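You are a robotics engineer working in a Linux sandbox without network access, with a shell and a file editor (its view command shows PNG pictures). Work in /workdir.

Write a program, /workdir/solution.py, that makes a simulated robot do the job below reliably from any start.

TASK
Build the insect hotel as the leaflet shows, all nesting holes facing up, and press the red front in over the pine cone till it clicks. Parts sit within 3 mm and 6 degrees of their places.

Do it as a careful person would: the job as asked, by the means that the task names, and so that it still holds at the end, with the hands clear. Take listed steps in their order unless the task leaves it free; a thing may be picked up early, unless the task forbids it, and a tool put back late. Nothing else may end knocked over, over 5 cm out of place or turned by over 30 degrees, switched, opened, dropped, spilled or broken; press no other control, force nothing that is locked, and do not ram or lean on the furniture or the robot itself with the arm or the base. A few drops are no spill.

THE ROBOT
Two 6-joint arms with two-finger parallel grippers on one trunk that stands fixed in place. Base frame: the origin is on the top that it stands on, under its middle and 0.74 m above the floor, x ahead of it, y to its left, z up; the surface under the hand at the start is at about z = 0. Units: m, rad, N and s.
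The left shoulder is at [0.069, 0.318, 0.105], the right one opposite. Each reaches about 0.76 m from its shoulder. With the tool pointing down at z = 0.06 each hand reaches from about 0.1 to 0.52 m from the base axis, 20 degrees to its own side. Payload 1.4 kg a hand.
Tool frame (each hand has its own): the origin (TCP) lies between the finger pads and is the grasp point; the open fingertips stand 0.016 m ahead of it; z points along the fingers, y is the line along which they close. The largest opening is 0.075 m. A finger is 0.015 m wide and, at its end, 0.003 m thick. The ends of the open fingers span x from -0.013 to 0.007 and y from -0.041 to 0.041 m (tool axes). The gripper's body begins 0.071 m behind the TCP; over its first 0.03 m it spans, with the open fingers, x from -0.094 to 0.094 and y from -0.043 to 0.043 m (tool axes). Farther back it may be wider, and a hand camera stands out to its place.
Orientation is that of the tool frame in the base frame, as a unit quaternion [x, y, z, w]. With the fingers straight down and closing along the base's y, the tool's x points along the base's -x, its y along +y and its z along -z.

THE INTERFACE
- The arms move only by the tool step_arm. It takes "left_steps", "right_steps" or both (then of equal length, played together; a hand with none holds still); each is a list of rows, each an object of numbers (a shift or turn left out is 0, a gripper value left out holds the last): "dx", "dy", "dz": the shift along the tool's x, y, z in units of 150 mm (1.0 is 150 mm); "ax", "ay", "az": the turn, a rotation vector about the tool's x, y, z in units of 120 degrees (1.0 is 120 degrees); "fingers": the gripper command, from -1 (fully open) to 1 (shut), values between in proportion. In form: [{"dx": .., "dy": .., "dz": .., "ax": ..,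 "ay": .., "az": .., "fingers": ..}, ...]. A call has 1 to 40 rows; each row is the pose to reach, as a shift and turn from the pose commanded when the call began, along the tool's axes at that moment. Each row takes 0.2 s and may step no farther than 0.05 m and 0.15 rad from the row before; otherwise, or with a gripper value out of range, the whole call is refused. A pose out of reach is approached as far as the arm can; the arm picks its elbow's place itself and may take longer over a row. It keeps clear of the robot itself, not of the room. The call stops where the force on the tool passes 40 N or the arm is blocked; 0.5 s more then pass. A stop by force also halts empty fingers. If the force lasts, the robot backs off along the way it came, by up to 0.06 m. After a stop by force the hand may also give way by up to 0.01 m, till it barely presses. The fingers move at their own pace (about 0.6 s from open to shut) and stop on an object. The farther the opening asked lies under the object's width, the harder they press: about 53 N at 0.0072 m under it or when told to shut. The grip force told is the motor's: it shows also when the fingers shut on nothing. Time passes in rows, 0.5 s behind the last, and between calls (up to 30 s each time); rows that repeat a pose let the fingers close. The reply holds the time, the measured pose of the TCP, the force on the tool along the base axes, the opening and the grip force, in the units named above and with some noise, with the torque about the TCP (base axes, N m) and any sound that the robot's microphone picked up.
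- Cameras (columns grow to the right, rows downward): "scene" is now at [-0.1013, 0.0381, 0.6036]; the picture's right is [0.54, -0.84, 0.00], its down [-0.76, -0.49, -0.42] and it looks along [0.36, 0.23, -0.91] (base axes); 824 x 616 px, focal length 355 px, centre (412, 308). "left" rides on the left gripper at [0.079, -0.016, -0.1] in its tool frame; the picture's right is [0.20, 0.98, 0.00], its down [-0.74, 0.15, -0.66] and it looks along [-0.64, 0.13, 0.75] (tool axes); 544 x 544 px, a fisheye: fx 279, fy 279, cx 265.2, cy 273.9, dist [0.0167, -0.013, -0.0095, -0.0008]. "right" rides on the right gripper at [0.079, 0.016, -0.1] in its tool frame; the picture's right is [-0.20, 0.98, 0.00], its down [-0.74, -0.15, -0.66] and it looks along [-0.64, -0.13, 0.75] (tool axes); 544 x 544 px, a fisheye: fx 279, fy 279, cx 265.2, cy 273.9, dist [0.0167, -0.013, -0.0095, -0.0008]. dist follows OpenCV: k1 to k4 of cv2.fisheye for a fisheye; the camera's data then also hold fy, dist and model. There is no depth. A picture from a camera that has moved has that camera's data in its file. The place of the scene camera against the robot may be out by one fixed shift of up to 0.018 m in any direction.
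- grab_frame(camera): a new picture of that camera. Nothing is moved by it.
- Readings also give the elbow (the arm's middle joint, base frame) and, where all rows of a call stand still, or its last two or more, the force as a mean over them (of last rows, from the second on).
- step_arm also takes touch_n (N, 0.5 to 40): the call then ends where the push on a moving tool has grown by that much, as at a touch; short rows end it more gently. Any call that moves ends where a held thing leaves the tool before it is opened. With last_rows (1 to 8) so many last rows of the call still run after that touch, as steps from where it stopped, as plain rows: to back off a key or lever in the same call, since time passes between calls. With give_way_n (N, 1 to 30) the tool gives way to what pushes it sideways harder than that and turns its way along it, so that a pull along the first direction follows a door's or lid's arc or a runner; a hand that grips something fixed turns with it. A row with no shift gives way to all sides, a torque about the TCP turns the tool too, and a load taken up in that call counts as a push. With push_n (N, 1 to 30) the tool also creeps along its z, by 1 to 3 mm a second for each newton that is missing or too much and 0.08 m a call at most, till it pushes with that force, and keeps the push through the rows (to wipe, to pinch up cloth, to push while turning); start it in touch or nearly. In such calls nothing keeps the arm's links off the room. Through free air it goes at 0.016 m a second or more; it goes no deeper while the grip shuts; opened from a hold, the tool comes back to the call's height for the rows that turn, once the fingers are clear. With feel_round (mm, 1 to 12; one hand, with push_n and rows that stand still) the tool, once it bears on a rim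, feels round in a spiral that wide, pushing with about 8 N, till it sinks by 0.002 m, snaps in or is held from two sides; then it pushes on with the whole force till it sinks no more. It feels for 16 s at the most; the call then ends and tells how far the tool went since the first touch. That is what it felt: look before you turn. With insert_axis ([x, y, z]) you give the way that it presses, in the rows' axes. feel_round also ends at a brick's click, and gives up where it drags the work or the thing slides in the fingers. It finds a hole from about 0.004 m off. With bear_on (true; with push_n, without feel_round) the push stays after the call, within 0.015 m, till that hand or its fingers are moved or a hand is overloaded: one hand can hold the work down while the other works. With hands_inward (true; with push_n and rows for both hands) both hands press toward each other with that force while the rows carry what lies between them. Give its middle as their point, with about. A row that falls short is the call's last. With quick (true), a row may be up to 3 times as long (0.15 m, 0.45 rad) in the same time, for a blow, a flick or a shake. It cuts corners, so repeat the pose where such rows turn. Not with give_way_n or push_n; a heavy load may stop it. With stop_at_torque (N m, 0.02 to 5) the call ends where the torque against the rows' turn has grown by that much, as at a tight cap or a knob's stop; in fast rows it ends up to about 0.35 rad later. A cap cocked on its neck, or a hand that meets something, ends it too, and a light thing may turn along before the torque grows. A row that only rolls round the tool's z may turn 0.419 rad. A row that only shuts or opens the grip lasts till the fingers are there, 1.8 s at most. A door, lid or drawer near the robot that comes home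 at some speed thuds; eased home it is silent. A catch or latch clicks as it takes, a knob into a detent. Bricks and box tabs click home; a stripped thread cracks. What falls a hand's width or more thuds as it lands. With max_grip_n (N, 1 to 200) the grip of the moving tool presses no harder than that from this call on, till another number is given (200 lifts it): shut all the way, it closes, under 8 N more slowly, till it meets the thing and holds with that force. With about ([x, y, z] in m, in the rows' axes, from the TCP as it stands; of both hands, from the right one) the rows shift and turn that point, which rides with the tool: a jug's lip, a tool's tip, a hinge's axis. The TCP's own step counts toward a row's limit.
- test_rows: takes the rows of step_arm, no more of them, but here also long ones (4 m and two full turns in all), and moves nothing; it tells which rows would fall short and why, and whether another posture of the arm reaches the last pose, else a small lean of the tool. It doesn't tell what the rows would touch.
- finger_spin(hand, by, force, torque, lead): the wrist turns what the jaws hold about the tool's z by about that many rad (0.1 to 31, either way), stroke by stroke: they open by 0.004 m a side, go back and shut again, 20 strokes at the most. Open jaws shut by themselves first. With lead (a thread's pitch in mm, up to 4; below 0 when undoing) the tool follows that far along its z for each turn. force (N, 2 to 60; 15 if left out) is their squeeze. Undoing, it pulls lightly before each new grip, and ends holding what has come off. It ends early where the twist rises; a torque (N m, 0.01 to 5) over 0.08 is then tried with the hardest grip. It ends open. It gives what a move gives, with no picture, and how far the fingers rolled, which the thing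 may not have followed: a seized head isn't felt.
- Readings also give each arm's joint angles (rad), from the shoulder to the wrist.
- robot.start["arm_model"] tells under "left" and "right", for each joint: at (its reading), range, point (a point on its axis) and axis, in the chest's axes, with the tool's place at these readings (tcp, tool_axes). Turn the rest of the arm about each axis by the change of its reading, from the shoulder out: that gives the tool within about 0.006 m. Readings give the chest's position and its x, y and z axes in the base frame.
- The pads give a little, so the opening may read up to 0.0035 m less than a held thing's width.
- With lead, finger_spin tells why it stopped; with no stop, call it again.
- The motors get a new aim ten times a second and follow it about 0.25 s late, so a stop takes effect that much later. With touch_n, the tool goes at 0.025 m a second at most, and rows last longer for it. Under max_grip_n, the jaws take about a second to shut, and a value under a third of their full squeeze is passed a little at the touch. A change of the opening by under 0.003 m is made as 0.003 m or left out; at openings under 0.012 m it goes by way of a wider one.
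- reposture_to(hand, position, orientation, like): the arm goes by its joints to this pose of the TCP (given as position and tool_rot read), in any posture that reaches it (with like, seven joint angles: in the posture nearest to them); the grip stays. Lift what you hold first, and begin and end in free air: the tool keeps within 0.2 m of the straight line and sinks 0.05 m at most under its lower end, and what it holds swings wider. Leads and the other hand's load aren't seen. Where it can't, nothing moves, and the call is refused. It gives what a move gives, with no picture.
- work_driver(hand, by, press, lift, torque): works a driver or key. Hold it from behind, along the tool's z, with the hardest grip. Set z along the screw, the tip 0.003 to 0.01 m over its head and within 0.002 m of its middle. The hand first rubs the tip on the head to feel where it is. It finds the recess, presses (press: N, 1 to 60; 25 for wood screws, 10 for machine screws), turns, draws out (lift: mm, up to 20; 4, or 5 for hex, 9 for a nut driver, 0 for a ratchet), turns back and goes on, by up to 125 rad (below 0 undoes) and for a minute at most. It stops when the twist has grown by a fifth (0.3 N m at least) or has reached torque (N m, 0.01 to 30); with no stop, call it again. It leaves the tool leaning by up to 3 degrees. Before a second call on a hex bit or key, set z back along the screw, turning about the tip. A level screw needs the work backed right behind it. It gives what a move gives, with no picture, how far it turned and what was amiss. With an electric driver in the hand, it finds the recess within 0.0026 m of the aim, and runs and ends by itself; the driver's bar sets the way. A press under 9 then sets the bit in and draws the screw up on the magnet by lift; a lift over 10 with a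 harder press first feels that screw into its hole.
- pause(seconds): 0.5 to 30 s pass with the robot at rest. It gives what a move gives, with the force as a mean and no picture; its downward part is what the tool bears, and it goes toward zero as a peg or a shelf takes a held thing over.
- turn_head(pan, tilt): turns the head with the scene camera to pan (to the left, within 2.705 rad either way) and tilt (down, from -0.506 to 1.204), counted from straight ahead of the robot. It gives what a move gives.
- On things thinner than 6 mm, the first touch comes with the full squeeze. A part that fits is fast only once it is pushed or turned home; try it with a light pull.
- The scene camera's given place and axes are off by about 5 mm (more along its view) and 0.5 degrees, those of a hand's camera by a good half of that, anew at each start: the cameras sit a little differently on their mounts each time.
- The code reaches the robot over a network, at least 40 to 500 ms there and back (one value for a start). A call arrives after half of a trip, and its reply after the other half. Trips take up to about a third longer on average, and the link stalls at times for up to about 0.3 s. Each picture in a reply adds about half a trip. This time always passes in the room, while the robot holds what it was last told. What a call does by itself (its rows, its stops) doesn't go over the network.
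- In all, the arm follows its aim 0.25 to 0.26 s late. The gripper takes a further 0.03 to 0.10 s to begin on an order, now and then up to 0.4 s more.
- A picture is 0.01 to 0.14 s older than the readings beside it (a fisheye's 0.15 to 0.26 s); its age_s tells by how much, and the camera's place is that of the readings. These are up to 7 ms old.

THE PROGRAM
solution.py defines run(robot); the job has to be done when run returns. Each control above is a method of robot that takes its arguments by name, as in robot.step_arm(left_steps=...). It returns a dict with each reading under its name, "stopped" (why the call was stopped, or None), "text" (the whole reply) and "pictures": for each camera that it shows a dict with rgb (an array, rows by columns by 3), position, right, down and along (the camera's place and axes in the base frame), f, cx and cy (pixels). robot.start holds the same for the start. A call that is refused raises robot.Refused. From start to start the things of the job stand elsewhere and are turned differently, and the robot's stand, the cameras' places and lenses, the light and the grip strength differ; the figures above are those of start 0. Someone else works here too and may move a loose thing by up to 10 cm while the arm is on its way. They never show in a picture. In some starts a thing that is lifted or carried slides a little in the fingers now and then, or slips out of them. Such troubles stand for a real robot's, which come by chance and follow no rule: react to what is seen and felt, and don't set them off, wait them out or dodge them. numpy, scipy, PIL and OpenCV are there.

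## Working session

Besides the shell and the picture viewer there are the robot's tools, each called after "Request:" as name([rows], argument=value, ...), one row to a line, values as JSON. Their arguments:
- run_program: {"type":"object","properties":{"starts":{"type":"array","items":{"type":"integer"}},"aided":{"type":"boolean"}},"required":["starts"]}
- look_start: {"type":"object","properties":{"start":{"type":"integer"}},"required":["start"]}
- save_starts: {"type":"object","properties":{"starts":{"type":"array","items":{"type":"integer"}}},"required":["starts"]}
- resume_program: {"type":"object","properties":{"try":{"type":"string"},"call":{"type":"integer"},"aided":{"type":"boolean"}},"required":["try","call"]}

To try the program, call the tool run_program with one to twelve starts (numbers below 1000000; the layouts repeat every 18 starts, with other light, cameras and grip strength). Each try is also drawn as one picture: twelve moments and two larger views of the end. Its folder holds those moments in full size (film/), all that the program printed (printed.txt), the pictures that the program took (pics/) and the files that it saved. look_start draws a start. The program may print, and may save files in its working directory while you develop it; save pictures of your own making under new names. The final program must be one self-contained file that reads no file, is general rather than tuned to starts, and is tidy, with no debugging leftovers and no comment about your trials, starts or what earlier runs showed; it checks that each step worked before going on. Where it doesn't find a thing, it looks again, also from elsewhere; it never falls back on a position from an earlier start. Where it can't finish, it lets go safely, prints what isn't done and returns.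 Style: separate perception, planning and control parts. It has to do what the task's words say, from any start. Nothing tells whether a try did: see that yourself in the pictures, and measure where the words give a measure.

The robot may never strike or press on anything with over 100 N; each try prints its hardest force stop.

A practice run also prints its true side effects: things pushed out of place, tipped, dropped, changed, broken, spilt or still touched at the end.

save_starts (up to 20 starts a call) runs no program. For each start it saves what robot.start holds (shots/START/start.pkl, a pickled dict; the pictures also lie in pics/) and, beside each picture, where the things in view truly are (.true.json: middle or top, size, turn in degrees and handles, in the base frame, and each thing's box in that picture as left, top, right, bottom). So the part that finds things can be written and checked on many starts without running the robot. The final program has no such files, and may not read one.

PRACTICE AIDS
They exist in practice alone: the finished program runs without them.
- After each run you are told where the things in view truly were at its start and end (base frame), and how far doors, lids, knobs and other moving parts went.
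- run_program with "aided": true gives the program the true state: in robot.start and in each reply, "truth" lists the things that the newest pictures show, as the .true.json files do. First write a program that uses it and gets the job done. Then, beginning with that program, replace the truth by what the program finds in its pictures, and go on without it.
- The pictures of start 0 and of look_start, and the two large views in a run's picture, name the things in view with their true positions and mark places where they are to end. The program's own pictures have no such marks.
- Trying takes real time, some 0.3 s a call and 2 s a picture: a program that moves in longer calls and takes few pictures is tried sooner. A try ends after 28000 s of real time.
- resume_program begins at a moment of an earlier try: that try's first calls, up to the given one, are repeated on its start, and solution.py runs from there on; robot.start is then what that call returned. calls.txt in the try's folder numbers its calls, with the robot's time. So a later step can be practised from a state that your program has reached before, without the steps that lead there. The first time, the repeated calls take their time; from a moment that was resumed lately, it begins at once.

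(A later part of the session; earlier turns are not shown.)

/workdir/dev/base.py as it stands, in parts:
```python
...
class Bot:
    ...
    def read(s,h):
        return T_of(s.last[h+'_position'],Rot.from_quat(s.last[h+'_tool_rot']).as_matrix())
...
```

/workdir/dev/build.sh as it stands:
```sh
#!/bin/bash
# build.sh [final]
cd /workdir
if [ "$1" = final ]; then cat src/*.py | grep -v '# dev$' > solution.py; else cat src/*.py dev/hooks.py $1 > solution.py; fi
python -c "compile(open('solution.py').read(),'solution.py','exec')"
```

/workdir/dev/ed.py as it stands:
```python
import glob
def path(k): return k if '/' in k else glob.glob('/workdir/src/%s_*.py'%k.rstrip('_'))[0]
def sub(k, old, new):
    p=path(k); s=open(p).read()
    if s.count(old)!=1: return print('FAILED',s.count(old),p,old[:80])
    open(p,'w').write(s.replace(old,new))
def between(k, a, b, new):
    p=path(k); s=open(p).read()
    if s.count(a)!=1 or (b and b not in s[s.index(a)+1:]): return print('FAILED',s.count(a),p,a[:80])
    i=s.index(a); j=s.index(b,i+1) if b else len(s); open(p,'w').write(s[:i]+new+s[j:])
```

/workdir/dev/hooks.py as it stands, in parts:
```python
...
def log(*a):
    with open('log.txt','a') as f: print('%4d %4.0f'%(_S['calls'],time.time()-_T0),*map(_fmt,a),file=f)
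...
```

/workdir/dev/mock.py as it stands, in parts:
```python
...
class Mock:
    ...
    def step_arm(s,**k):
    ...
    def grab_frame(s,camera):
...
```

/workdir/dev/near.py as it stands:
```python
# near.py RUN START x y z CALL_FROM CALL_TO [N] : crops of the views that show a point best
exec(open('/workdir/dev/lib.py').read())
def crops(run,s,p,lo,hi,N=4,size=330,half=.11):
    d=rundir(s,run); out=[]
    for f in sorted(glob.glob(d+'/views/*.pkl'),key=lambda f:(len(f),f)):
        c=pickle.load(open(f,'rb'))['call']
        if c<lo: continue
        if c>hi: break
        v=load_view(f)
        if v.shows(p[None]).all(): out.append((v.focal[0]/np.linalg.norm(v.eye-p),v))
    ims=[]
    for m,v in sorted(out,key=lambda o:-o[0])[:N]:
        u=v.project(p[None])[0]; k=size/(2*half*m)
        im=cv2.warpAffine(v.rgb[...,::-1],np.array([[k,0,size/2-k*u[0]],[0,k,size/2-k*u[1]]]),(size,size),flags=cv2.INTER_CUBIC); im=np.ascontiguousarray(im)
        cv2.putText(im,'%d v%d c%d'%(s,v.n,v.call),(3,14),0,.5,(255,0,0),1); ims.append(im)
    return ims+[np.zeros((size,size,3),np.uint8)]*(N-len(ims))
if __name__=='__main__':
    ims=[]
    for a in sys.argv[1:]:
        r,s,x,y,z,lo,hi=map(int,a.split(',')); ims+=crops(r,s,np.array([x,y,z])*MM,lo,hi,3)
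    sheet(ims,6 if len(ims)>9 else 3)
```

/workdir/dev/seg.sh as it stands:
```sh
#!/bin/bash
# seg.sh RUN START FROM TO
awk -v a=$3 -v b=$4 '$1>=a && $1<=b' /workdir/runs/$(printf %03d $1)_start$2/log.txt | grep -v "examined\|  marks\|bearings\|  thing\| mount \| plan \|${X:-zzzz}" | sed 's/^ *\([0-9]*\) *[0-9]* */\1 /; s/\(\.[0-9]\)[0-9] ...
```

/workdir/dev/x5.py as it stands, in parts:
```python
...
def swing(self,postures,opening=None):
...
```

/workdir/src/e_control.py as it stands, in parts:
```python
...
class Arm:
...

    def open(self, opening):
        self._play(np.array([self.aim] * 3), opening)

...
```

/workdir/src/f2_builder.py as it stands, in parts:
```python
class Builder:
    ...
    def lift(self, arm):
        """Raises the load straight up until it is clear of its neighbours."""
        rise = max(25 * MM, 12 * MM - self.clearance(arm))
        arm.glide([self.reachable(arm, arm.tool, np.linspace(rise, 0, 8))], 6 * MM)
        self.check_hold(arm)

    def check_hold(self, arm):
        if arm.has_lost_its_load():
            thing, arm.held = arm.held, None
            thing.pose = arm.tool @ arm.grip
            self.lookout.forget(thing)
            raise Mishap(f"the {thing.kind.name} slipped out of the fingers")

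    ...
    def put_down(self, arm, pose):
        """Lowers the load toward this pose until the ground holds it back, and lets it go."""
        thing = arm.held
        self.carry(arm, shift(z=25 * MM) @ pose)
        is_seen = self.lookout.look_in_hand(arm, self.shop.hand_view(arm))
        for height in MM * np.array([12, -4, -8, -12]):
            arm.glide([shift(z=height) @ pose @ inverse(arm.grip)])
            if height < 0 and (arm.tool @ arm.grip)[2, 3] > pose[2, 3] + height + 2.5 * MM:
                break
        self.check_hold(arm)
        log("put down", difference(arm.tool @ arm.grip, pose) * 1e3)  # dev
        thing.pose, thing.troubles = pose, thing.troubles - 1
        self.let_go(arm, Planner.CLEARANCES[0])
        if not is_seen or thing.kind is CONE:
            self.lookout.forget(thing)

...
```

Request:
resume_program(try="025_start81", call=498, aided=true)

```text
start 81: the program crashed; ended at 1351 s after 1 calls; force stops 0; side effects: ih roof is still touched; picture: runs/026_start81/film.png
truly, at the start (base frame, m): short divider middle [0.4, -0.145, 0.038], turned 0.0 degrees; long divider middle [0.4, -0.205, 0.038], turned 0.0 degrees; bamboo tube middle [0.162, 0.331, 0.034], turned -35.0 degrees; bamboo tube middle [0.184, 0.417, 0.034], turned 123.0 degrees; bamboo tube middle [0.181, 0.127, 0.034], turned 43.0 degrees; bamboo tube middle [0.15, 0.051, 0.034], turned -150.0 degrees; bamboo tube middle [0.337, 0.417, 0.046], turned -172.0 degrees; bamboo tube middle [0.34, 0.323, 0.046], turned -129.0 degrees; bamboo tube middle [0.305, 0.25, 0.046], turned -150.0 degrees; bamboo tube middle [0.305, 0.19, 0.046], turned -100.0 degrees; drilled block middle [0.156, 0.197, 0.012], turned 98.0 degrees; drilled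 block middle [0.173, -0.258, 0.034], turned 57.0 degrees; drilled block middle [0.182, -0.06, 0.034], turned 7.0 degrees; nesting brick middle [0.213, -0.377, 0.046], turned 161.0 degrees; reed bundle middle [0.369, 0.157, 0.046], turned -38.0 degrees; pine cone middle [0.458, 0.195, 0.033], turned -90.0 degrees
truly, at the end (base frame, m): short divider middle [0.294, 0.019, 0.046], turned 0.0 degrees; long divider middle [0.294, 0.019, 0.046], turned 90.0 degrees; bamboo tube middle [0.337, -0.048, 0.054], turned -26.0 degrees; bamboo tube middle [0.253, 0.061, 0.054], turned -79.0 degrees; bamboo tube middle [0.252, 0.086, 0.054], turned 172.0 degrees; bamboo tube middle [0.311, -0.047, 0.054], turned -169.0 degrees; bamboo tube middle [0.277, 0.062, 0.054], turned 170.0 degrees; bamboo tube middle [0.253, 0.036, 0.054], turned -159.0 degrees; bamboo tube middle [0.278, 0.086, 0.054], turned 164.0 degrees; bamboo tube middle [0.278, 0.036, 0.054], turned -35.0 degrees; drilled block middle [0.265, 0.001, 0.054], turned -90.0 degrees; drilled block middle [0.264, -0.024, 0.054], turned -90.0 degrees; drilled block middle [0.264, -0.048, 0.054], turned 90.0 degrees; nesting brick middle [0.325, 0.061, 0.054], turned -91.0 degrees; reed bundle middle [0.325, -0.009, 0.054], turned 39.0 degrees; pine cone middle [0.391, 0.018, 0.041], turned -92.0 degrees
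Traceback (most recent call last):
  File "solution.py", line 5, in run
    look("start")
    ~~~~^^^^^^^^^
  File "solution.py", line 4, in look
    print(tag,r["right_position"],r["right_tool_rot"],r["right_width"],r["right_wrist_force"],[(t["centre"],t["yaw"],t["tilt"],t["foot_top_z"]) for t in r["truth"] if "roof" in t["name"] and t["centre"][1]<-0.3])
              ~^^^^^^^^^^^^^^^^^^
KeyError: 'right_position'
```

```bash
cd /workdir; cat > solution.py <<'E'
def run(robot):
    def look(tag,r):
        g=robot.grab_frame(camera="right")
        print(tag,r.get("right_position"),r.get("right_width"),r.get("right_wrist_force"),[(t["centre"],t["yaw"],t["tilt"],t["foot_top_z"]) for t in g["truth"] if "roof" in t["name"] and t["centre"][1]<-0.3])
    look("start",robot.start)
    for w in (0.0166,0.0286):
        look(w,robot.step_arm(right_steps=[{"fingers":1-2*w/0.075},{"dx":0},{"dx":0}]))
    for i in range(6):
        look(i,robot.step_arm(right_steps=[{"dz":-0.005/0.15,"dx":0.0008/0.15}]*2))
E
```

```text
(no output)
```

Request:
resume_program(try="025_start81", call=498, aided=true)

```text
start 81: the program ran to its end; ended at 1364 s after 17 calls; force stops 0; side effects: none; picture: runs/027_start81/film.png
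truly, at the start (base frame, m): short divider middle [0.4, -0.145, 0.038], turned 0.0 degrees; long divider middle [0.4, -0.205, 0.038], turned 0.0 degrees; bamboo tube middle [0.162, 0.331, 0.034], turned -35.0 degrees; bamboo tube middle [0.184, 0.417, 0.034], turned 123.0 degrees; bamboo tube middle [0.181, 0.127, 0.034], turned 43.0 degrees; bamboo tube middle [0.15, 0.051, 0.034], turned -150.0 degrees; bamboo tube middle [0.337, 0.417, 0.046], turned -172.0 degrees; bamboo tube middle [0.34, 0.323, 0.046], turned -129.0 degrees; bamboo tube middle [0.305, 0.25, 0.046], turned -150.0 degrees; bamboo tube middle [0.305, 0.19, 0.046], turned -100.0 degrees; drilled block middle [0.156, 0.197, 0.012], turned 98.0 degrees; drilled block middle [0.173, -0.258, 0.034], turned 57.0 degrees; drilled block middle [0.182, -0.06, 0.034], turned 7.0 degrees; nesting brick middle [0.213, -0.377, 0.046], turned 161.0 degrees; reed bundle middle [0.369, 0.157, 0.046], turned -38.0 degrees; pine cone middle [0.458, 0.195, 0.033], turned -90.0 degrees
truly, at the end (base frame, m): short divider middle [0.294, 0.019, 0.046], turned 0.0 degrees; long divider middle [0.294, 0.019, 0.046], turned 90.0 degrees; bamboo tube middle [0.337, -0.048, 0.054], turned -26.0 degrees; bamboo tube middle [0.253, 0.061, 0.054], turned -79.0 degrees; bamboo tube middle [0.252, 0.086, 0.054], turned 172.0 degrees; bamboo tube middle [0.311, -0.047, 0.054], turned -169.0 degrees; bamboo tube middle [0.277, 0.062, 0.054], turned 170.0 degrees; bamboo tube middle [0.253, 0.036, 0.054], turned -159.0 degrees; bamboo tube middle [0.278, 0.086, 0.054], turned 164.0 degrees; bamboo tube middle [0.278, 0.036, 0.054], turned -35.0 degrees; drilled block middle [0.265, 0.001, 0.054], turned -90.0 degrees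; drilled block middle [0.264, -0.024, 0.054], turned -90.0 degrees; drilled block middle [0.264, -0.048, 0.054], turned 90.0 degrees; nesting brick middle [0.325, 0.061, 0.054], turned -91.0 degrees; reed bundle middle [0.325, -0.009, 0.054], turned 39.0 degrees; roof board middle [0.402, 0.072, 0.053], turned -46.0 degrees
start [0.2027, -0.5245, 0.0787] 0.0087 [0.3, -0.2, 7.8] []
0.0166 [0.2024, -0.5232, 0.0761] 0.0167 [0.3, -0.3, 5.8] []
0.0286 [0.2024, -0.5235, 0.0752] 0.0287 [-0.2, 0.2, 3.4] []
0 [0.2028, -0.5218, 0.0755] 0.0287 [-0.8, 0.2, -0.8] []
1 [0.2052, -0.522, 0.0798] 0.0287 [-1.0, 0.6, -1.7] []
2 [0.2066, -0.5204, 0.0826] 0.0287 [0.1, -0.2, -0.1] []
3 [0.209, -0.5208, 0.0879] 0.0287 [0.2, 0.1, 0.6] []
4 [0.2104, -0.519, 0.0919] 0.0287 [-0.6, -0.3, -0.8] []
5 [0.2119, -0.5183, 0.0963] 0.0287 [-0.4, 0.1, 0.3] []
```

```bash
cd /workdir; ls runs/027_start81/pics | grep png; python - <<'E'
import cv2,glob,numpy as np
F=sorted(glob.glob('/workdir/runs/027_start81/pics/*right.png'))
I=[cv2.resize(cv2.imread(f)[130:400,170:350],None,fx=1.3,fy=1.3) for f in F][-10:]
while len(I)%5: I.append(I[0]*0)
cv2.imwrite('/workdir/view/a.png',np.vstack([np.hstack(I[i:i+5]) for i in range(0,len(I),5)]))
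E
```

```text
556_right.png
558_right.png
560_right.png
562_right.png
564_right.png
566_right.png
568_right.png
570_right.png
572_right.png
```

View /workdir/view/a.png

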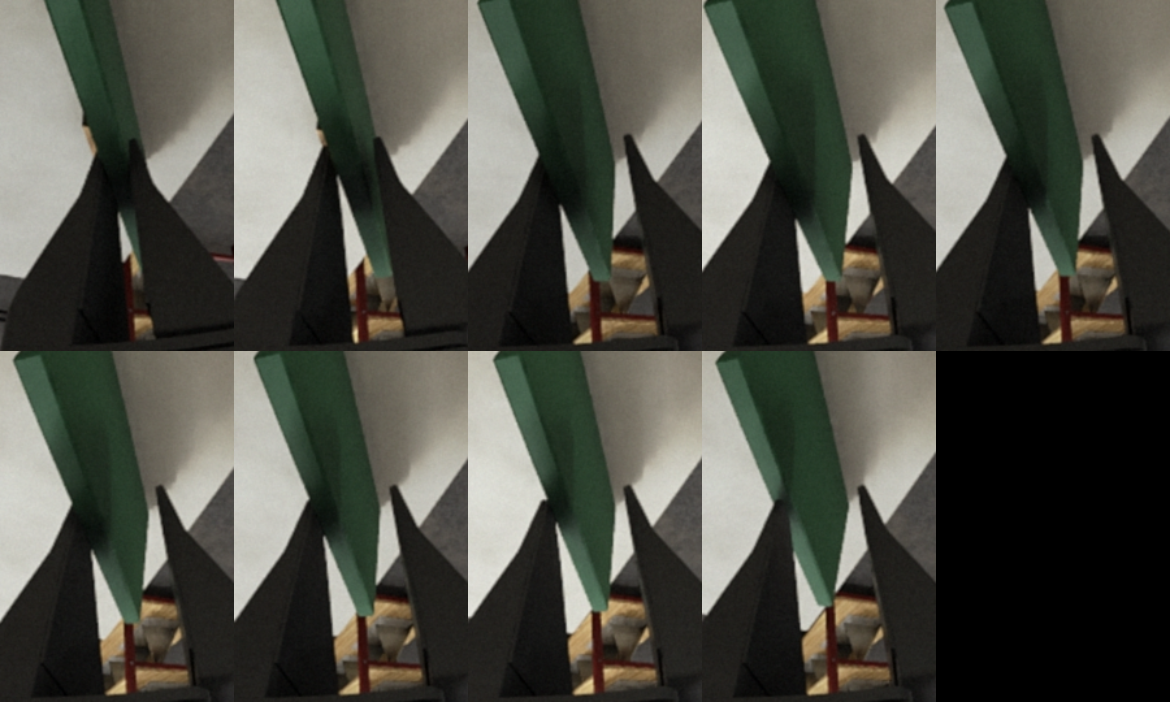

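```bash
cd /workdir && cat > solution.py <<'E'
def run(robot):
    def look(tag,r):
        g=robot.grab_frame(camera="right")
        print(tag,r.get("right_position"),r.get("right_width"),r.get("right_wrist_force"))
    look("relax",robot.step_arm(right_steps=[{"dz":-0.003*k/0.15,"dx":0.0005*k/0.15} for k in (1,2,3,3)]))
    for w in (0.0166,0.0286):
        look(w,robot.step_arm(right_steps=[{"fingers":1-2*w/0.075},{"dx":0},{"dx":0}]))
    for i in range(2):
        look(i,robot.step_arm(right_steps=[{"dz":-0.005*k/0.15,"dx":0.0008*k/0.15} for k in (1,2,3,4,4)]))
E
```

```text
(no output)
```

Request:
resume_program(try="025_start81", call=498, aided=true)

```text
start 81: the program ran to its end; ended at 1361 s after 10 calls; force stops 0; side effects: none; picture: runs/028_start81/film.png
truly, at the start (base frame, m): short divider middle [0.4, -0.145, 0.038], turned 0.0 degrees; long divider middle [0.4, -0.205, 0.038], turned 0.0 degrees; bamboo tube middle [0.162, 0.331, 0.034], turned -35.0 degrees; bamboo tube middle [0.184, 0.417, 0.034], turned 123.0 degrees; bamboo tube middle [0.181, 0.127, 0.034], turned 43.0 degrees; bamboo tube middle [0.15, 0.051, 0.034], turned -150.0 degrees; bamboo tube middle [0.337, 0.417, 0.046], turned -172.0 degrees; bamboo tube middle [0.34, 0.323, 0.046], turned -129.0 degrees; bamboo tube middle [0.305, 0.25, 0.046], turned -150.0 degrees; bamboo tube middle [0.305, 0.19, 0.046], turned -100.0 degrees; drilled block middle [0.156, 0.197, 0.012], turned 98.0 degrees; drilled block middle [0.173, -0.258, 0.034], turned 57.0 degrees; drilled block middle [0.182, -0.06, 0.034], turned 7.0 degrees; nesting brick middle [0.213, -0.377, 0.046], turned 161.0 degrees; reed bundle middle [0.369, 0.157, 0.046], turned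 -38.0 degrees; pine cone middle [0.458, 0.195, 0.033], turned -90.0 degrees
truly, at the end (base frame, m): short divider middle [0.294, 0.019, 0.046], turned 0.0 degrees; long divider middle [0.294, 0.019, 0.046], turned 90.0 degrees; bamboo tube middle [0.337, -0.048, 0.054], turned -26.0 degrees; bamboo tube middle [0.253, 0.061, 0.054], turned -79.0 degrees; bamboo tube middle [0.252, 0.086, 0.054], turned 172.0 degrees; bamboo tube middle [0.311, -0.047, 0.054], turned -169.0 degrees; bamboo tube middle [0.277, 0.062, 0.054], turned 170.0 degrees; bamboo tube middle [0.253, 0.036, 0.054], turned -159.0 degrees; bamboo tube middle [0.278, 0.086, 0.054], turned 164.0 degrees; bamboo tube middle [0.278, 0.036, 0.054], turned -35.0 degrees; drilled block middle [0.265, 0.001, 0.054], turned -90.0 degrees; drilled block middle [0.264, -0.024, 0.054], turned -90.0 degrees; drilled block middle [0.264, -0.048, 0.054], turned 90.0 degrees; nesting brick middle [0.325, 0.061, 0.054], turned -91.0 degrees; reed bundle middle [0.325, -0.009, 0.054], turned 39.0 degrees; roof board middle [0.402, 0.072, 0.053], turned -46.0 degrees
relax [0.2045, -0.5224, 0.0788] 0.0087 [0.0, 0.8, -0.7]
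0.0166 [0.2049, -0.5222, 0.0789] 0.0167 [-0.7, 0.0, 0.3]
0.0286 [0.2053, -0.5221, 0.0789] 0.0287 [-0.4, -0.5, -0.5]
0 [0.2105, -0.519, 0.095] 0.0287 [0.1, 0.0, -1.1]
1 [0.2175, -0.5149, 0.1149] 0.0287 [-1.2, -0.5, 0.1]
```

```bash
cd /workdir && python - <<'E'
import cv2,glob,numpy as np
F=sorted(glob.glob('/workdir/runs/028_start81/pics/*right.png'))
I=[cv2.resize(cv2.imread(f)[130:400,170:350],None,fx=1.0,fy=1.0) for f in F][-10:]
cv2.imwrite('/workdir/view/a.png',np.hstack(I))
E
```

```text
(no output)
```

View /workdir/view/a.png

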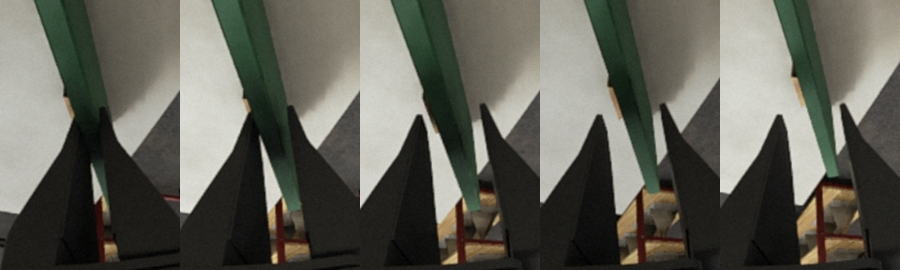

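```bash
cd /workdir && python - <<'E'
exec(open('/workdir/dev/ed.py').read())
sub('f2','''        """Lowers the load toward this pose until the ground holds it back, and lets it go."""''','''        """Lowers the load toward this pose until the ground holds it back, takes the push off and lets it go."""''')
sub('f2','''                break
        self.check_hold(arm)
        log("put down"''','''                break
        arm.relax()
        self.check_hold(arm)
        log("put down"''')
sub('e_','''    def open(self, opening):''','''    def relax(self):
        """Commands the arm to where it is, so that it presses on nothing."""
        self.swing([self.angles])

    def open(self, opening):''')
E
bash dev/build.sh; W=170 dev/seg.sh 25 78 539 603 | cut -c1-190 | head -50; grep " hotel " runs/025_start76/log.txt | tail -12 | cut -c1-100
```

```text
539 ends roof board <411.4 -532.6 51.9 yaw0.1 lean-0.5,1.3> 1
539 LEG roof board right <411.4 -532.6 51.9 yaw0.1 lean-0.5,1.3> grasp <408.7 -531.7 93.6 yaw-179.6 lean10.5,-1.2 DOWN> to <107.3 -588.0 39.5 yaw180.0 lean0.0,0.0>
541 closely roof board <411.4 -532.5 51.2 yaw0.1 lean0.5,-0.1> 0.698 1 [0.0 0.2 -0.7 24.9 16.2 -1.0] 151
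547 at grasp [1.1 -0.2 2.5] T [2.6 411.6 1.8] tilt 1
548 shut 8.4 8.6 [0.7 -0.3 2.8 -6.0 -3.4 0.3]
550 in hand 0.654 155 [-0.7 0.6 -0.3 -11.2 -4.1 2.0] 153
550 T [2.3 411.6 -26.6] tilt 1
551 ! right 40 stopped: stopped in row 21 (right hand): the held thing left the tool; the commanded pose is now the measured one
551 MISHAP the right arm was stopped on its way
552 forget roof board <316.4 -571.1 159.5 yaw-54.9 lean-6.6,3.6>
561 survey 4 missing
563 ends roof board <292.6 -662.6 11.2 yaw159.0 lean21.0,69.0 LYING> 2
565 ends roof board <292.6 -662.6 11.2 yaw159.0 lean21.0,69.0 LYING> 2
567 ends roof board <292.6 -662.6 11.2 yaw159.0 lean21.0,69.0 LYING> 2
569 ends roof board <292.6 -662.6 11.2 yaw159.0 lean21.0,69.0 LYING> 2
571 ends roof board <292.6 -662.6 11.2 yaw159.0 lean21.0,69.0 LYING> 2
573 ends roof board <292.6 -662.6 11.2 yaw159.0 lean21.0,69.0 LYING> 2
573 LEG roof board right <292.6 -662.6 11.2 yaw159.0 lean21.0,69.0 LYING> grasp <225.5 -634.3 10.8 yaw59.0 lean59.0,-31.0 LYING> to <107.1 -558.0 72.5 yaw-60.0 lean-30.0,
575 closely roof board <292.9 -661.6 8.7 yaw159.2 lean20.8,69.2 LYING> 0.819 1 [0.3 1.0 -2.5 8.4 -4.5 3.5] 164
578 at grasp [-1.5 -3.9 1.0] T [121.8 536.5 47.8] tilt 1
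579 shut 9.7 8.6 [2.2 -4.5 2.1 -29.4 -12.0 10.1]
581 in hand 0.826 173 [3.7 1.3 1.2 -35.3 -17.9 -18.9] 166
581 T [112.3 535.4 6.4] tilt 1
582 ! right 40 stopped: stopped in row 7 (right hand): the held thing left the tool; the commanded pose is now the measured one
582 MISHAP the right arm was stopped on its way
583 forget roof board <303.2 -667.0 141.3 yaw159.6 lean21.8,67.9 LYING>
592 survey 4 missing
594 ends roof board <253.9 -646.7 10.9 yaw159.6 lean20.4,69.6 LYING> 2
596 ends roof board <253.9 -646.7 10.9 yaw159.6 lean20.4,69.6 LYING> 2
598 ends roof board <253.9 -646.7 10.9 yaw159.6 lean20.4,69.6 LYING> 2
600 ends roof board <253.9 -646.7 10.9 yaw159.6 lean20.4,69.6 LYING> 2
602 ends roof board <253.9 -646.7 10.9 yaw159.6 lean20.4,69.6 LYING> 2
 356 1328 hotel 0.893 332 [-0.1 0.0 -0.8 -0.7 -4.2 10.0] 98
 362 1350 hotel 0.882 333 [-0.2 -0.4 -0.6 -1.6 -4.2 12.0] 99
 396 1459 hotel 0.891 245 [-0.5 0.3 0.2 -0.3 0.8 9.7] 109
 402 1481 hotel 0.884 180 [0.3 -0.2 -0.6 2.3 -3.3 10.1] 110
 404 1487 hotel 0.896 412 [-0.6 1.3 -0.0 1.9 3.2 6.8] 111
 422 1537 hotel 0.745 278 [0.3 0.1 -0.3 -0.8 -2.0 6.4] 117
 428 1553 hotel 0.867 249 [0.5 0.3 -0.2 0.7 -2.6 6.1] 118
 439 1578 hotel 0.929 146 [0.1 0.5 -0.5 1.0 -1.2 7.0] 122
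 447 1608 hotel 0.928 178 [0.9 0.7 -0.3 0.1 -0.8 7.1] 123
 669 2378 hotel 0.909 210 [-0.0 0.9 0.1 -2.4 -3.3 7.8] 192
 677 2410 hotel 0.909 197 [0.4 1.1 -0.2 -2.1 -3.1 8.9] 193
 684 2442 hotel 0.928 185 [-0.3 0.8 0.1 1.2 -2.7 8.3] 194
```

```bash
cd /workdir && cat dev/t4.py; W=200 dev/seg.sh 25 76 604 700 | grep -v " T \|holes" | cut -c1-200 | head -48
```

```text
__name__='x'
exec(open('/workdir/dev/refind.py').read())
def chain(shop,th,seat,tag=''):
    sc=shop.scene; sc.things.append(th); PL=Planner(sc,shop.arms,shop.obstacles,th.kind); t=time.time(); o=_fmt(th.pose)
    for k in range(6):
        leg=PL.toward(seat,[th])
        if leg is None: o+=' NONE'; break
        o+=' %s%s p%d'%(leg.arm.hand[0],((leg.grasp@PINCH)[:3,3]*1e3).round().astype(int),np.degrees(np.arccos(-(th.pose@leg.grasp)[2,2])))
        if leg.station is None: o+=' SEAT'; break
        th.pose=leg.station@leg.symmetry; o+='>%s'%th.pose[2,:3].round().astype(int)
    print(tag,o,'%.0fs'%((time.time()-t)/(k+1)),flush=True); sc.things.remove(th)
def shop_for(s,n):
    shop=fake_shop(s%18); sc=shop.scene
    for seat in SEATS[:n+1]:
        th=sc.loose(seat.kind)[0]
        if seat is SEATS[n]: sc.things.remove(th)
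        else: th.pose=sc.hotel@seat.pose; th.seat=seat
    return shop
if sys.argv[1]=='a':
  for s,n,p in ((57,0,'<398.6 -95.7 16.6 yaw-161.6 lean-18.4,71.6 LYING>'),(57,1,'<461.6 -304.6 35.7 yaw-174.4 lean1.4,50.6>'),(55,0,'<390.8 65.3 31.0 yaw23.2 lean23.2,-66.8 LYING>'),
    (60,18,'<395.7 -502.0 30.2 yaw-179.8 lean-0.2,89.7 LYING>'),(62,18,'<457.5 -206.9 33.6 yaw-177.4 lean-1.8,80.8 DOWN>'),(54,18,'<247.8 -40.2 51.7 yaw59.2 lean0.0,-0.0 DOWN>'),
    (56,15,'<547.4 195.8 19.2 yaw-5.5 lean-66.4,5.1 DOWN>')):
    shop=shop_for(s,n); M=shop.scene.jig@inverse(run_hotel(rundir(s,24))); chain(shop,Thing(SEATS[n].kind,M@P(p)),SEATS[n],s)
elif sys.argv[1]=='b':
  rng=np.random.default_rng(1)
  for s in (0,1,4,2,16,10,6):
    for n in (17,18):
      shop=shop_for(s,n); sc=shop.scene; ys=[y for y in (-290,-355) if not any(abs(apply(inverse(sc.jig),t.position)[1]-y*MM)<.02 for t in sc.loose())]
      y=ys[rng.integers(len(ys))]; side=rng.choice([-1,1]) if n==18 else (1 if y==-290 else -1)
      chain(shop,Thing(BOARD,sc.jig@level_pose(.105,(y+side*25)*MM,.030,rng.normal()*.2)@turn(0,-side*np.pi/2)),SEATS[n],'%d %d key %s'%(s,n,'up' if side>0 else 'down'))
604 ends roof board <226.5 -204.0 23.7 yaw120.0 lean60.0,30.0 LYING> 2
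606 ends roof board <226.5 -204.0 23.7 yaw120.0 lean60.0,30.0 LYING> 2
608 ends roof board <226.5 -204.0 23.7 yaw120.0 lean60.0,30.0 LYING> 2
610 ends roof board <226.5 -204.0 23.7 yaw120.0 lean60.0,30.0 LYING> 2
610 LEG roof board left <226.5 -204.0 23.7 yaw120.0 lean60.0,30.0 LYING> grasp <192.3 -139.8 23.3 yaw20.0 lean20.0,-70.0 LYING> to <90.7 73.8 72.5 yaw-60.0 lean-30.0,60.0 LYING>
614 closely roof board <224.8 -204.9 25.8 yaw119.8 lean60.2,29.8 LYING> 0.794 1 [-1.8 -1.0 2.1 -13.1 -5.0 -3.2] 179
620 shut 8.6 8.6 [2.2 -7.4 10.4 -59.9 -14.3 -7.8]
622 in hand 0.653 176 [0.7 1.0 16.1 -35.8 109.2 0.7] 181
624 in hand 0.663 178 [0.1 -0.0 0.5 3.1 -14.1 -1.5] 182
628 put down [-2.6 -0.8 -12.2 2.5 4.2 -2.4]
633 ends roof board <90.7 73.8 72.5 yaw-60.0 lean-30.0,60.0 LYING> 2
637 ends roof board <90.0 72.9 72.4 yaw-122.1 lean33.9,-56.1 LYING> 2
637 LEG roof board right <90.0 72.9 72.4 yaw-122.1 lean33.9,-56.1 LYING> grasp <113.2 38.6 75.7 yaw-57.4 lean-29.2,45.4 DOWN> to <283.9 -182.6 51.5 yaw-60.0 lean0.0,0.0>
639 closely roof board <88.7 72.5 73.0 yaw-60.8 lean29.9,-60.1 LYING> 0.838 1 [-1.3 -0.4 0.6 2.7 -14.5 -69.6] 185
643 shut 8.6 8.6 [-0.9 0.6 -1.5 -5.1 1.3 -1.5]
645 in hand 0.863 118 [-0.5 0.4 0.3 -5.1 -16.4 -3.1] 187
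648 in hand 0.773 118 [-0.0 0.0 -0.0 0.8 5.5 1.3] 188
650 put down [-0.5 0.3 0.5 -4.6 -1.2 -0.1]
653 LEG roof board left <283.9 -182.6 51.5 yaw-60.0 lean0.0,0.0> grasp <281.5 -178.4 91.9 yaw120.0 lean14.5,-25.7 DOWN> to None
658 closely roof board <283.8 -181.2 51.2 yaw-60.3 lean-0.3,0.5> 0.7 1 [-0.0 1.4 -0.3 -8.4 -5.9 -5.8] 189
663 shut 8.6 8.6 [-1.6 0.7 0.5 0.3 2.9 -2.7]
665 in hand 0.6 157 [1.8 0.6 -0.7 -3.2 21.8 0.9] 191
669 in hand 0.746 158 [0.4 -0.1 -0.3 1.5 3.2 2.0] 192
669 hotel 0.909 210 [-0.0 0.9 0.1 -2.4 -3.3 7.8] 192
670 start [-2.4 -1.1 -1.4] room 3.52
673 reached [4.5 -4.7 49.1] [-2.2 -2.0 36.0] [-12.6 -41.2 1.0] [-1.2, 0.3, 5.0]
677 in hand 0.534 159 [4.1 0.0 -2.2 3.2 91.8 -0.5] 193
677 hotel 0.909 197 [0.4 1.1 -0.2 -2.1 -3.1 8.9] 193
678 start [-2.6 -1.4 -1.3] room 3.66
680 reached [4.7 -5.7 48.1] [-2.2 -2.1 36.0] [-18.0 -42.4 5.6] [-0.5, 0.1, 4.4]
684 in hand 0.518 162 [3.5 0.2 -0.2 -2.5 46.3 13.0] 194
684 hotel 0.928 185 [-0.3 0.8 0.1 1.2 -2.7 8.3] 194
685 start [-2.9 -1.5 -1.4] room 5.77
688 reached [1.7 -3.2 53.7] [-2.2 -2.2 36.0] [-20.3 -41.4 3.1] [-3.6, 2.9, 6.8]
689 MISHAP the roof board doesn't go in
691 in hand 0.475 161 [-1.0 0.0 -0.9 4.9 12.3 -13.2] 195
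694 put down [-1.4 -3.1 -3.5 -6.1 -6.7 -5.5]
697 LEG roof board left <300.2 -2.7 51.5 yaw0.0 lean0.0,0.0> grasp <296.5 -2.7 92.7 yaw180.0 lean20.0,0.0 DOWN> to None
699 closely roof board <292.1 7.2 51.3 yaw-2.3 lean1.4,1.7> 0.221 0.0667 [-8.0 9.9 -0.2 -30.9 23.2 -39.8] 196
699 forget roof board <300.2 -2.7 51.5 yaw0.0 lean0.0,0.0>
700 MISHAP a part isn't where it was
```

```bash
cd /workdir && python dev/near.py 25,76,90,73,72,628,640 25,76,284,-183,52,645,660 25,76,400,175,90,668,690; cp view/a.png view/b.png
```

```text
(no output)
```

View /workdir/view/b.png

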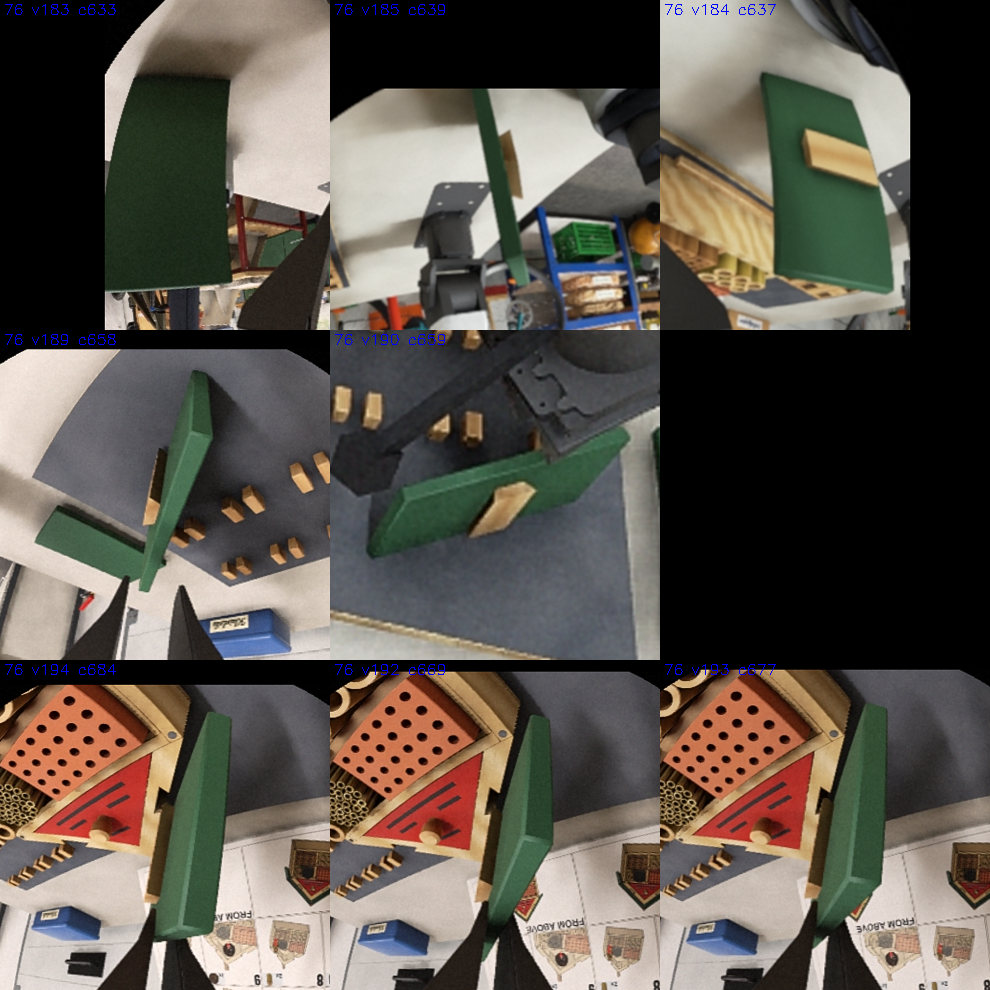

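```bash
cd /workdir; cat dev/ins.py; python dev/ins.py '02[245]' | cut -c1-260
```

```text
import glob,re,sys,numpy as np,collections
np.set_printoptions(precision=1,suppress=True,linewidth=200)
D=collections.defaultdict(list)
for f in sorted(glob.glob('/workdir/runs/%s_start*/log.txt'%sys.argv[1])):
    cur=None
    for l in open(f):
        if ' LEG ' in l:
            kind=re.search(r'LEG (.*?) (left|right)',l)[1]; a,b=map(float,re.search(r'grasp.*?lean(.*?),(.*?)[ >]',l).groups()); p=np.degrees(np.arcsin(min(1,np.hypot(*np.sin(np.radians([a,b]))))))
            if 'LYING' in l.split('grasp')[0]: p=90-p
            cur=None
        if '  start ' in l: cur=dict(id=f[14:17]+'_'+f.split('start')[1][:-8]+':'+l.split()[0],p=round(p),ok=0,r=[]); D[kind].append(cur)
        if '  reached ' in l: cur['r'].append(np.array(l.split('[')[1].split(']')[0].split(),float))
        if 'SEATED' in l and cur: cur['ok']=1; cur=None
for k,R in D.items():
    lo=[r['ok'] for r in R if r['p']<38]; hi=[r['ok'] for r in R if r['p']>=38]
    lat=np.sort([np.linalg.norm(r['r'][-1][:2]) for r in R if r['ok']])
    print('%-14s steep %d/%d pitched %d/%d jiggled %d lateral'%(k,sum(lo),len(lo),sum(hi),len(hi),sum(len(r['r'])>2 for r in R)),np.median(lat).round(1),lat[-4:],' '.join('%s(%d)'%(r['id'],r['p']) for r in R if not r['ok']))
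if len(sys.argv)>2:
    for k,R in D.items(): print(k,'ok first z',np.sort([r['r'][0][2] for r in R if r['ok']])[-12:],'\n   failed',[(r['id'],r['r'][0].tolist(),len(r['r'])) for r in R if not r['ok'] and r['r'] and k!='roof board'],'\n   stuck ok',[(r['id'],r['r'][0][2],r['r'][1].tolist()) for r in R if r['ok'] and r['r'][1][2]-r['r'][-1][2]>1.5])
short divider  steep 22/22 pitched 0/0 jiggled 22 lateral 1.1 [1.3 1.4 1.4 1.6] 
long divider   steep 22/37 pitched 0/8 jiggled 42 lateral 1.1 [1.9 2.1 2.3 3.1] 024_59:617(50) 024_59:626(50) 024_59:640(50) 024_59:672(40) 024_59:686(40) 024_59:700(40) 024_59:733(30) 024_59:748(30) 024_59:757(30) 024_59:786(10) 024_59:799(10) 024_59:811(10) 
bamboo tube    steep 126/126 pitched 34/35 jiggled 161 lateral 1.3 [2.8 2.9 3.  3. ] 022_37:470(60)
drilled block  steep 60/60 pitched 0/0 jiggled 60 lateral 1.1 [1.9 2.  2.1 2.4] 
nesting brick  steep 17/18 pitched 3/4 jiggled 20 lateral 1.0 [2.1 2.1 2.1 2.4] 022_66:358(50) 025_76:312(10)
reed bundle    steep 19/19 pitched 1/1 jiggled 20 lateral 1.1 [2.  2.3 2.4 5.4] 
pine cone      steep 25/26 pitched 0/0 jiggled 25 lateral 0.8 [1.3 1.3 1.3 1.6] 024_59:1135(25)
red front      steep 22/22 pitched 0/0 jiggled 22 lateral 0.6 [1.2 1.4 1.5 2.2] 
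roof board     steep 35/64 pitched 2/2 jiggled 41 lateral 1.1 [2.1 2.4 2.5 4.1] 022_50:600(20) 022_50:668(30) 022_50:676(30) 022_50:684(30) 022_50:710(20) 022_50:718(20) 022_50:725(20) 022_50:750(20) 022_50:759(20) 022_50:767(20) 022_65:653(20) 022_65:659(20) 
```

```bash
cd /workdir; python dev/ins.py '02[45]' | grep "roof\|long"; python - <<'E'
import glob,re
for f in sorted(glob.glob('/workdir/runs/02[45]_start*/log.txt')):
    kind=None; L=[]
    for l in open(f):
        if ' LEG ' in l: kind='board' in l and 'to None' in l; hand='L' if ' left ' in l else 'R'; ih=[]; first=True
        if not kind: continue
        if 'in hand' in l: ih.append(l.split('in hand')[1].split()[0]+' '+' '.join('%.0f'%float(x) for x in l.split('[')[1].split(']')[0].split()))
        if '  start ' in l: first=True
        if '  reached ' in l and first:
            first=False; v=[float(x) for x in l.split('[')[1].split(']')[0].split()]
            print(f[14:17],f.split('start')[1][:2],l.split()[0],hand,'FAIL' if v[2]>45 else '    ',v,'|'.join(ih)); ih=[]
E
```

```text
roof board     steep 20/29 pitched 0/0 jiggled 22 lateral 1.1 [2.1 2.1 2.4 2.5] 025_72:504(20) 025_72:512(20) 025_72:520(20) 025_73:591(20) 025_73:599(20) 025_73:605(20) 025_76:670(30) 025_76:678(30) 025_76:685(30)
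long divider   steep 12/27 pitched 0/8 jiggled 32 lateral 0.9 [1.2 1.4 2.1 3.1] 024_59:617(50) 024_59:626(50) 024_59:640(50) 024_59:672(40) 024_59:686(40) 024_59:700(40) 024_59:733(30) 024_59:748(30) 024_59:757(30) 024_59:786(10) 024_59:799(10) 024_59:811(10) 024_59:841(20) 024_59:852(20) 024_59:863(20) 024_59:895(40) 024_59:908(40) 024_59:942(20) 024_59:952(20) 024_59:962(20) 024_59:1044(30) 024_59:1057(30) 024_59:1069(30)
024 54 150 L      [-1.8, -0.1, 35.2] 0.733 -1 0 0 0 -10 6|0.643 -0 -0 1 6 -1 3
024 56 356 L      [-1.2, -0.7, 37.0] 0.766 2 0 -2 3 11 4|0.636 0 -0 -0 2 -10 0
024 60 219 R      [-1.2, 0.4, 35.6] 0.549 8 2 -9 -44 19 22|0.678 -1 -2 1 23 -7 -6
024 62 457 L      [-1.9, -0.6, 35.8] 0.761 0 0 -0 -0 -4 -1|0.741 0 -0 -1 2 1 -0
025 72 448 L      [-0.0, -1.0, 35.6] 0.57 -1 1 0 -8 -12 4|0.668 0 0 -0 2 -1 -6
025 72 507 L FAIL [0.7, -0.7, 52.4] 0.664 -1 -0 -0 4 -6 7|0.516 1 0 1 -2 80 -8
025 72 513 L      [2.3, -4.3, 35.2] 0.453 -1 -1 0 0 10 3
025 72 521 L      [1.8, -4.1, 35.3] 0.579 0 0 0 -16 17 -3
025 72 550 L      [-0.1, 1.2, 35.0] 0.814 0 1 0 -2 5 2|0.756 1 -0 -0 2 6 1
025 73 557 L      [-1.1, -0.3, 34.3] 0.598 -1 -0 -0 -2 -6 2|0.644 -0 -0 -0 -2 13 2
025 73 594 L FAIL [2.9, 4.3, 50.7] 0.697 -1 -0 -0 14 -13 10|0.671 0 -0 -0 -6 12 -3
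025 73 600 L FAIL [4.9, 7.0, 49.2] 0.519 -1 -1 -1 -4 -30 9
025 73 608 L FAIL [4.0, 5.2, 50.3] 0.504 -2 -0 -1 -8 -92 4
025 73 632 L      [-0.3, 0.3, 35.9] 0.865 -0 -0 -0 -2 -27 -2|0.791 -0 0 1 4 -2 -1
025 74 511 L      [-0.9, -0.1, 36.7] 0.686 -1 1 -0 3 4 -10|0.555 0 0 -0 2 3 -0
025 74 550 R      [-0.2, -0.5, 37.4] 0.815 -0 0 -0 -1 -2 2|0.642 0 -0 0 4 4 -3
025 75 430 L      [-2.6, -0.1, 36.3] 0.538 0 0 0 3 -3 16|0.566 1 0 -0 -1 6 -3
025 75 466 R      [0.5, 0.0, 37.1] 0.792 -0 -0 -0 0 -0 -2|0.697 0 0 -0 -3 0 2
025 76 673 L FAIL [4.5, -4.7, 49.1] 0.67 2 1 -1 -3 22 1|0.746 0 -0 -0 2 3 2
025 76 680 L FAIL [4.7, -5.7, 48.1] 0.534 4 0 -2 3 92 -0
025 76 688 L FAIL [1.7, -3.2, 53.7] 0.518 4 0 -0 -2 46 13
025 77 672 L      [-0.2, -1.2, 36.3] 0.637 0 0 0 1 -2 9|0.647 0 0 -1 -2 4 -3
025 77 710 R      [0.6, -0.0, 36.8] 0.75 0 -0 -0 -1 -0 -2|0.75 0 0 -0 -4 3 -2
025 78 533 R      [-1.6, 0.6, 35.3] 0.618 0 -0 -1 -5 -4 3|0.775 -0 0 -0 -1 -3 2
025 79 456 L      [-2.8, 0.1, 35.1] 0.606 -1 -0 0 -0 -18 4|0.565 0 -0 0 2 4 -0
025 79 492 L      [-0.3, 0.8, 36.2] 0.664 -1 -0 -0 10 -15 10|0.567 -0 0 0 -3 11 -8
025 80 493 L      [-0.7, -1.1, 35.1] 0.603 -0 -0 -1 3 -2 -3|0.657 0 0 -0 -3 -6 -3
025 80 534 R      [-0.2, -0.5, 39.9] 0.776 -0 -0 -2 1 -13 3|0.688 -0 0 -1 -1 -4 -5
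025 81 477 L      [-1.7, -0.1, 35.4] 0.549 -0 0 -0 0 -7 11|0.673 1 -0 -1 -2 21 -4
```

```bash
cd /workdir; W=200 dev/seg.sh 25 72 497 532 | grep -v "holes" | cut -c1-170 | head -30; python dev/near.py 25,72,350,225,90,500,552
```

```text
497 shut 8.5 8.6 [-0.3 0.5 -3.4 8.6 1.7 0.2]
499 in hand 0.664 115 [-0.7 -0.4 -0.5 4.4 -6.2 6.8] 146
499 T [127.1 311.9 -24.3] tilt 1
503 in hand 0.516 116 [1.4 0.0 0.9 -2.3 80.5 -7.6] 147
503 T [-1.6 114.4 -74.9] tilt 1
503 hotel 0.784 215 [1.0 -0.2 -1.2 -2.5 -5.6 -8.9] 147
504 start [-0.7 0.2 -3.4] room 0.723
507 reached [0.7 -0.7 52.4] [-2.3 2.2 36.0] [-11.3 -35.1 -11.8] [-2.0, -1.0, 7.1]
511 in hand 0.453 132 [-0.8 -1.0 0.0 0.1 10.3 3.2] 148
511 T [0.4 114.0 -75.4] tilt 1
511 hotel 0.873 180 [0.8 -0.4 -0.8 -3.4 -4.6 -7.7] 148
512 start [-0.9 -1.0 0.1] room 1.02
513 reached [2.3 -4.3 35.2] [-2.3 2.2 36.0] [-17.8 -13.0 -5.8] [0.5, -0.4, 0.1]
514 reached [4.7 -3.8 7.1] [-1.0 1.0 -1.0] [-5.4 -31.5 -10.4] [-2.2, -1.0, 4.2]
515 reached [9.2 -2.7 4.8] [-1.0 1.0 -1.0] [-7.2 -34.8 -2.6] [0.0, -1.5, 1.9]
515 reached [9.2 -2.7 4.8] [-1.0 1.0 -1.0] [-7.2 -34.8 -2.6] [0.0, -1.5, 1.9]
515 reached [9.2 -2.7 4.8] [-1.0 1.0 -1.0] [-7.2 -34.8 -2.6] [0.0, -1.5, 1.9]
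519 in hand 0.579 120 [0.3 0.0 0.5 -15.5 16.9 -2.6] 149
519 T [0.6 114.4 -75.6] tilt 1
519 hotel 0.8 241 [1.5 -0.3 -1.1 -4.0 -4.8 -7.8] 149
520 start [-0.3 -1.7 -0.5] room 3.79
521 reached [1.8 -4.1 35.3] [-2.3 2.3 36.0] [-19.4 -11.6 -5.9] [-0.7, -0.1, -0.2]
522 reached [5.9 -4.2 10.3] [-1.0 1.0 -2.0] [-10.0 -33.2 -12.0] [-2.3, -1.5, 8.8]
523 reached [5.9 -4.1 10.3] [-1.0 1.0 -2.0] [-10.5 -35.8 -1.4] [-1.5, -1.4, 6.2]
524 reached [6.5 -4.4 10.1] [-1.0 1.0 -2.0] [-14.0 -41.4 -6.7] [-1.1, -2.9, 6.0]
525 reached [8.5 -2.1 9.9] [-1.0 1.0 -2.0] [-8.6 -43.9 -5.6] [-2.1, -1.3, 7.0]
526 MISHAP the roof board doesn't go in
529 in hand 0.624 117 [-1.7 0.1 -0.1 2.7 -38.6 -1.2] 150
529 T [291.9 -265.9 -13.2] tilt 1
531 put down [-0.1 6.5 13.0 42.5 24.4 -6.2]
```

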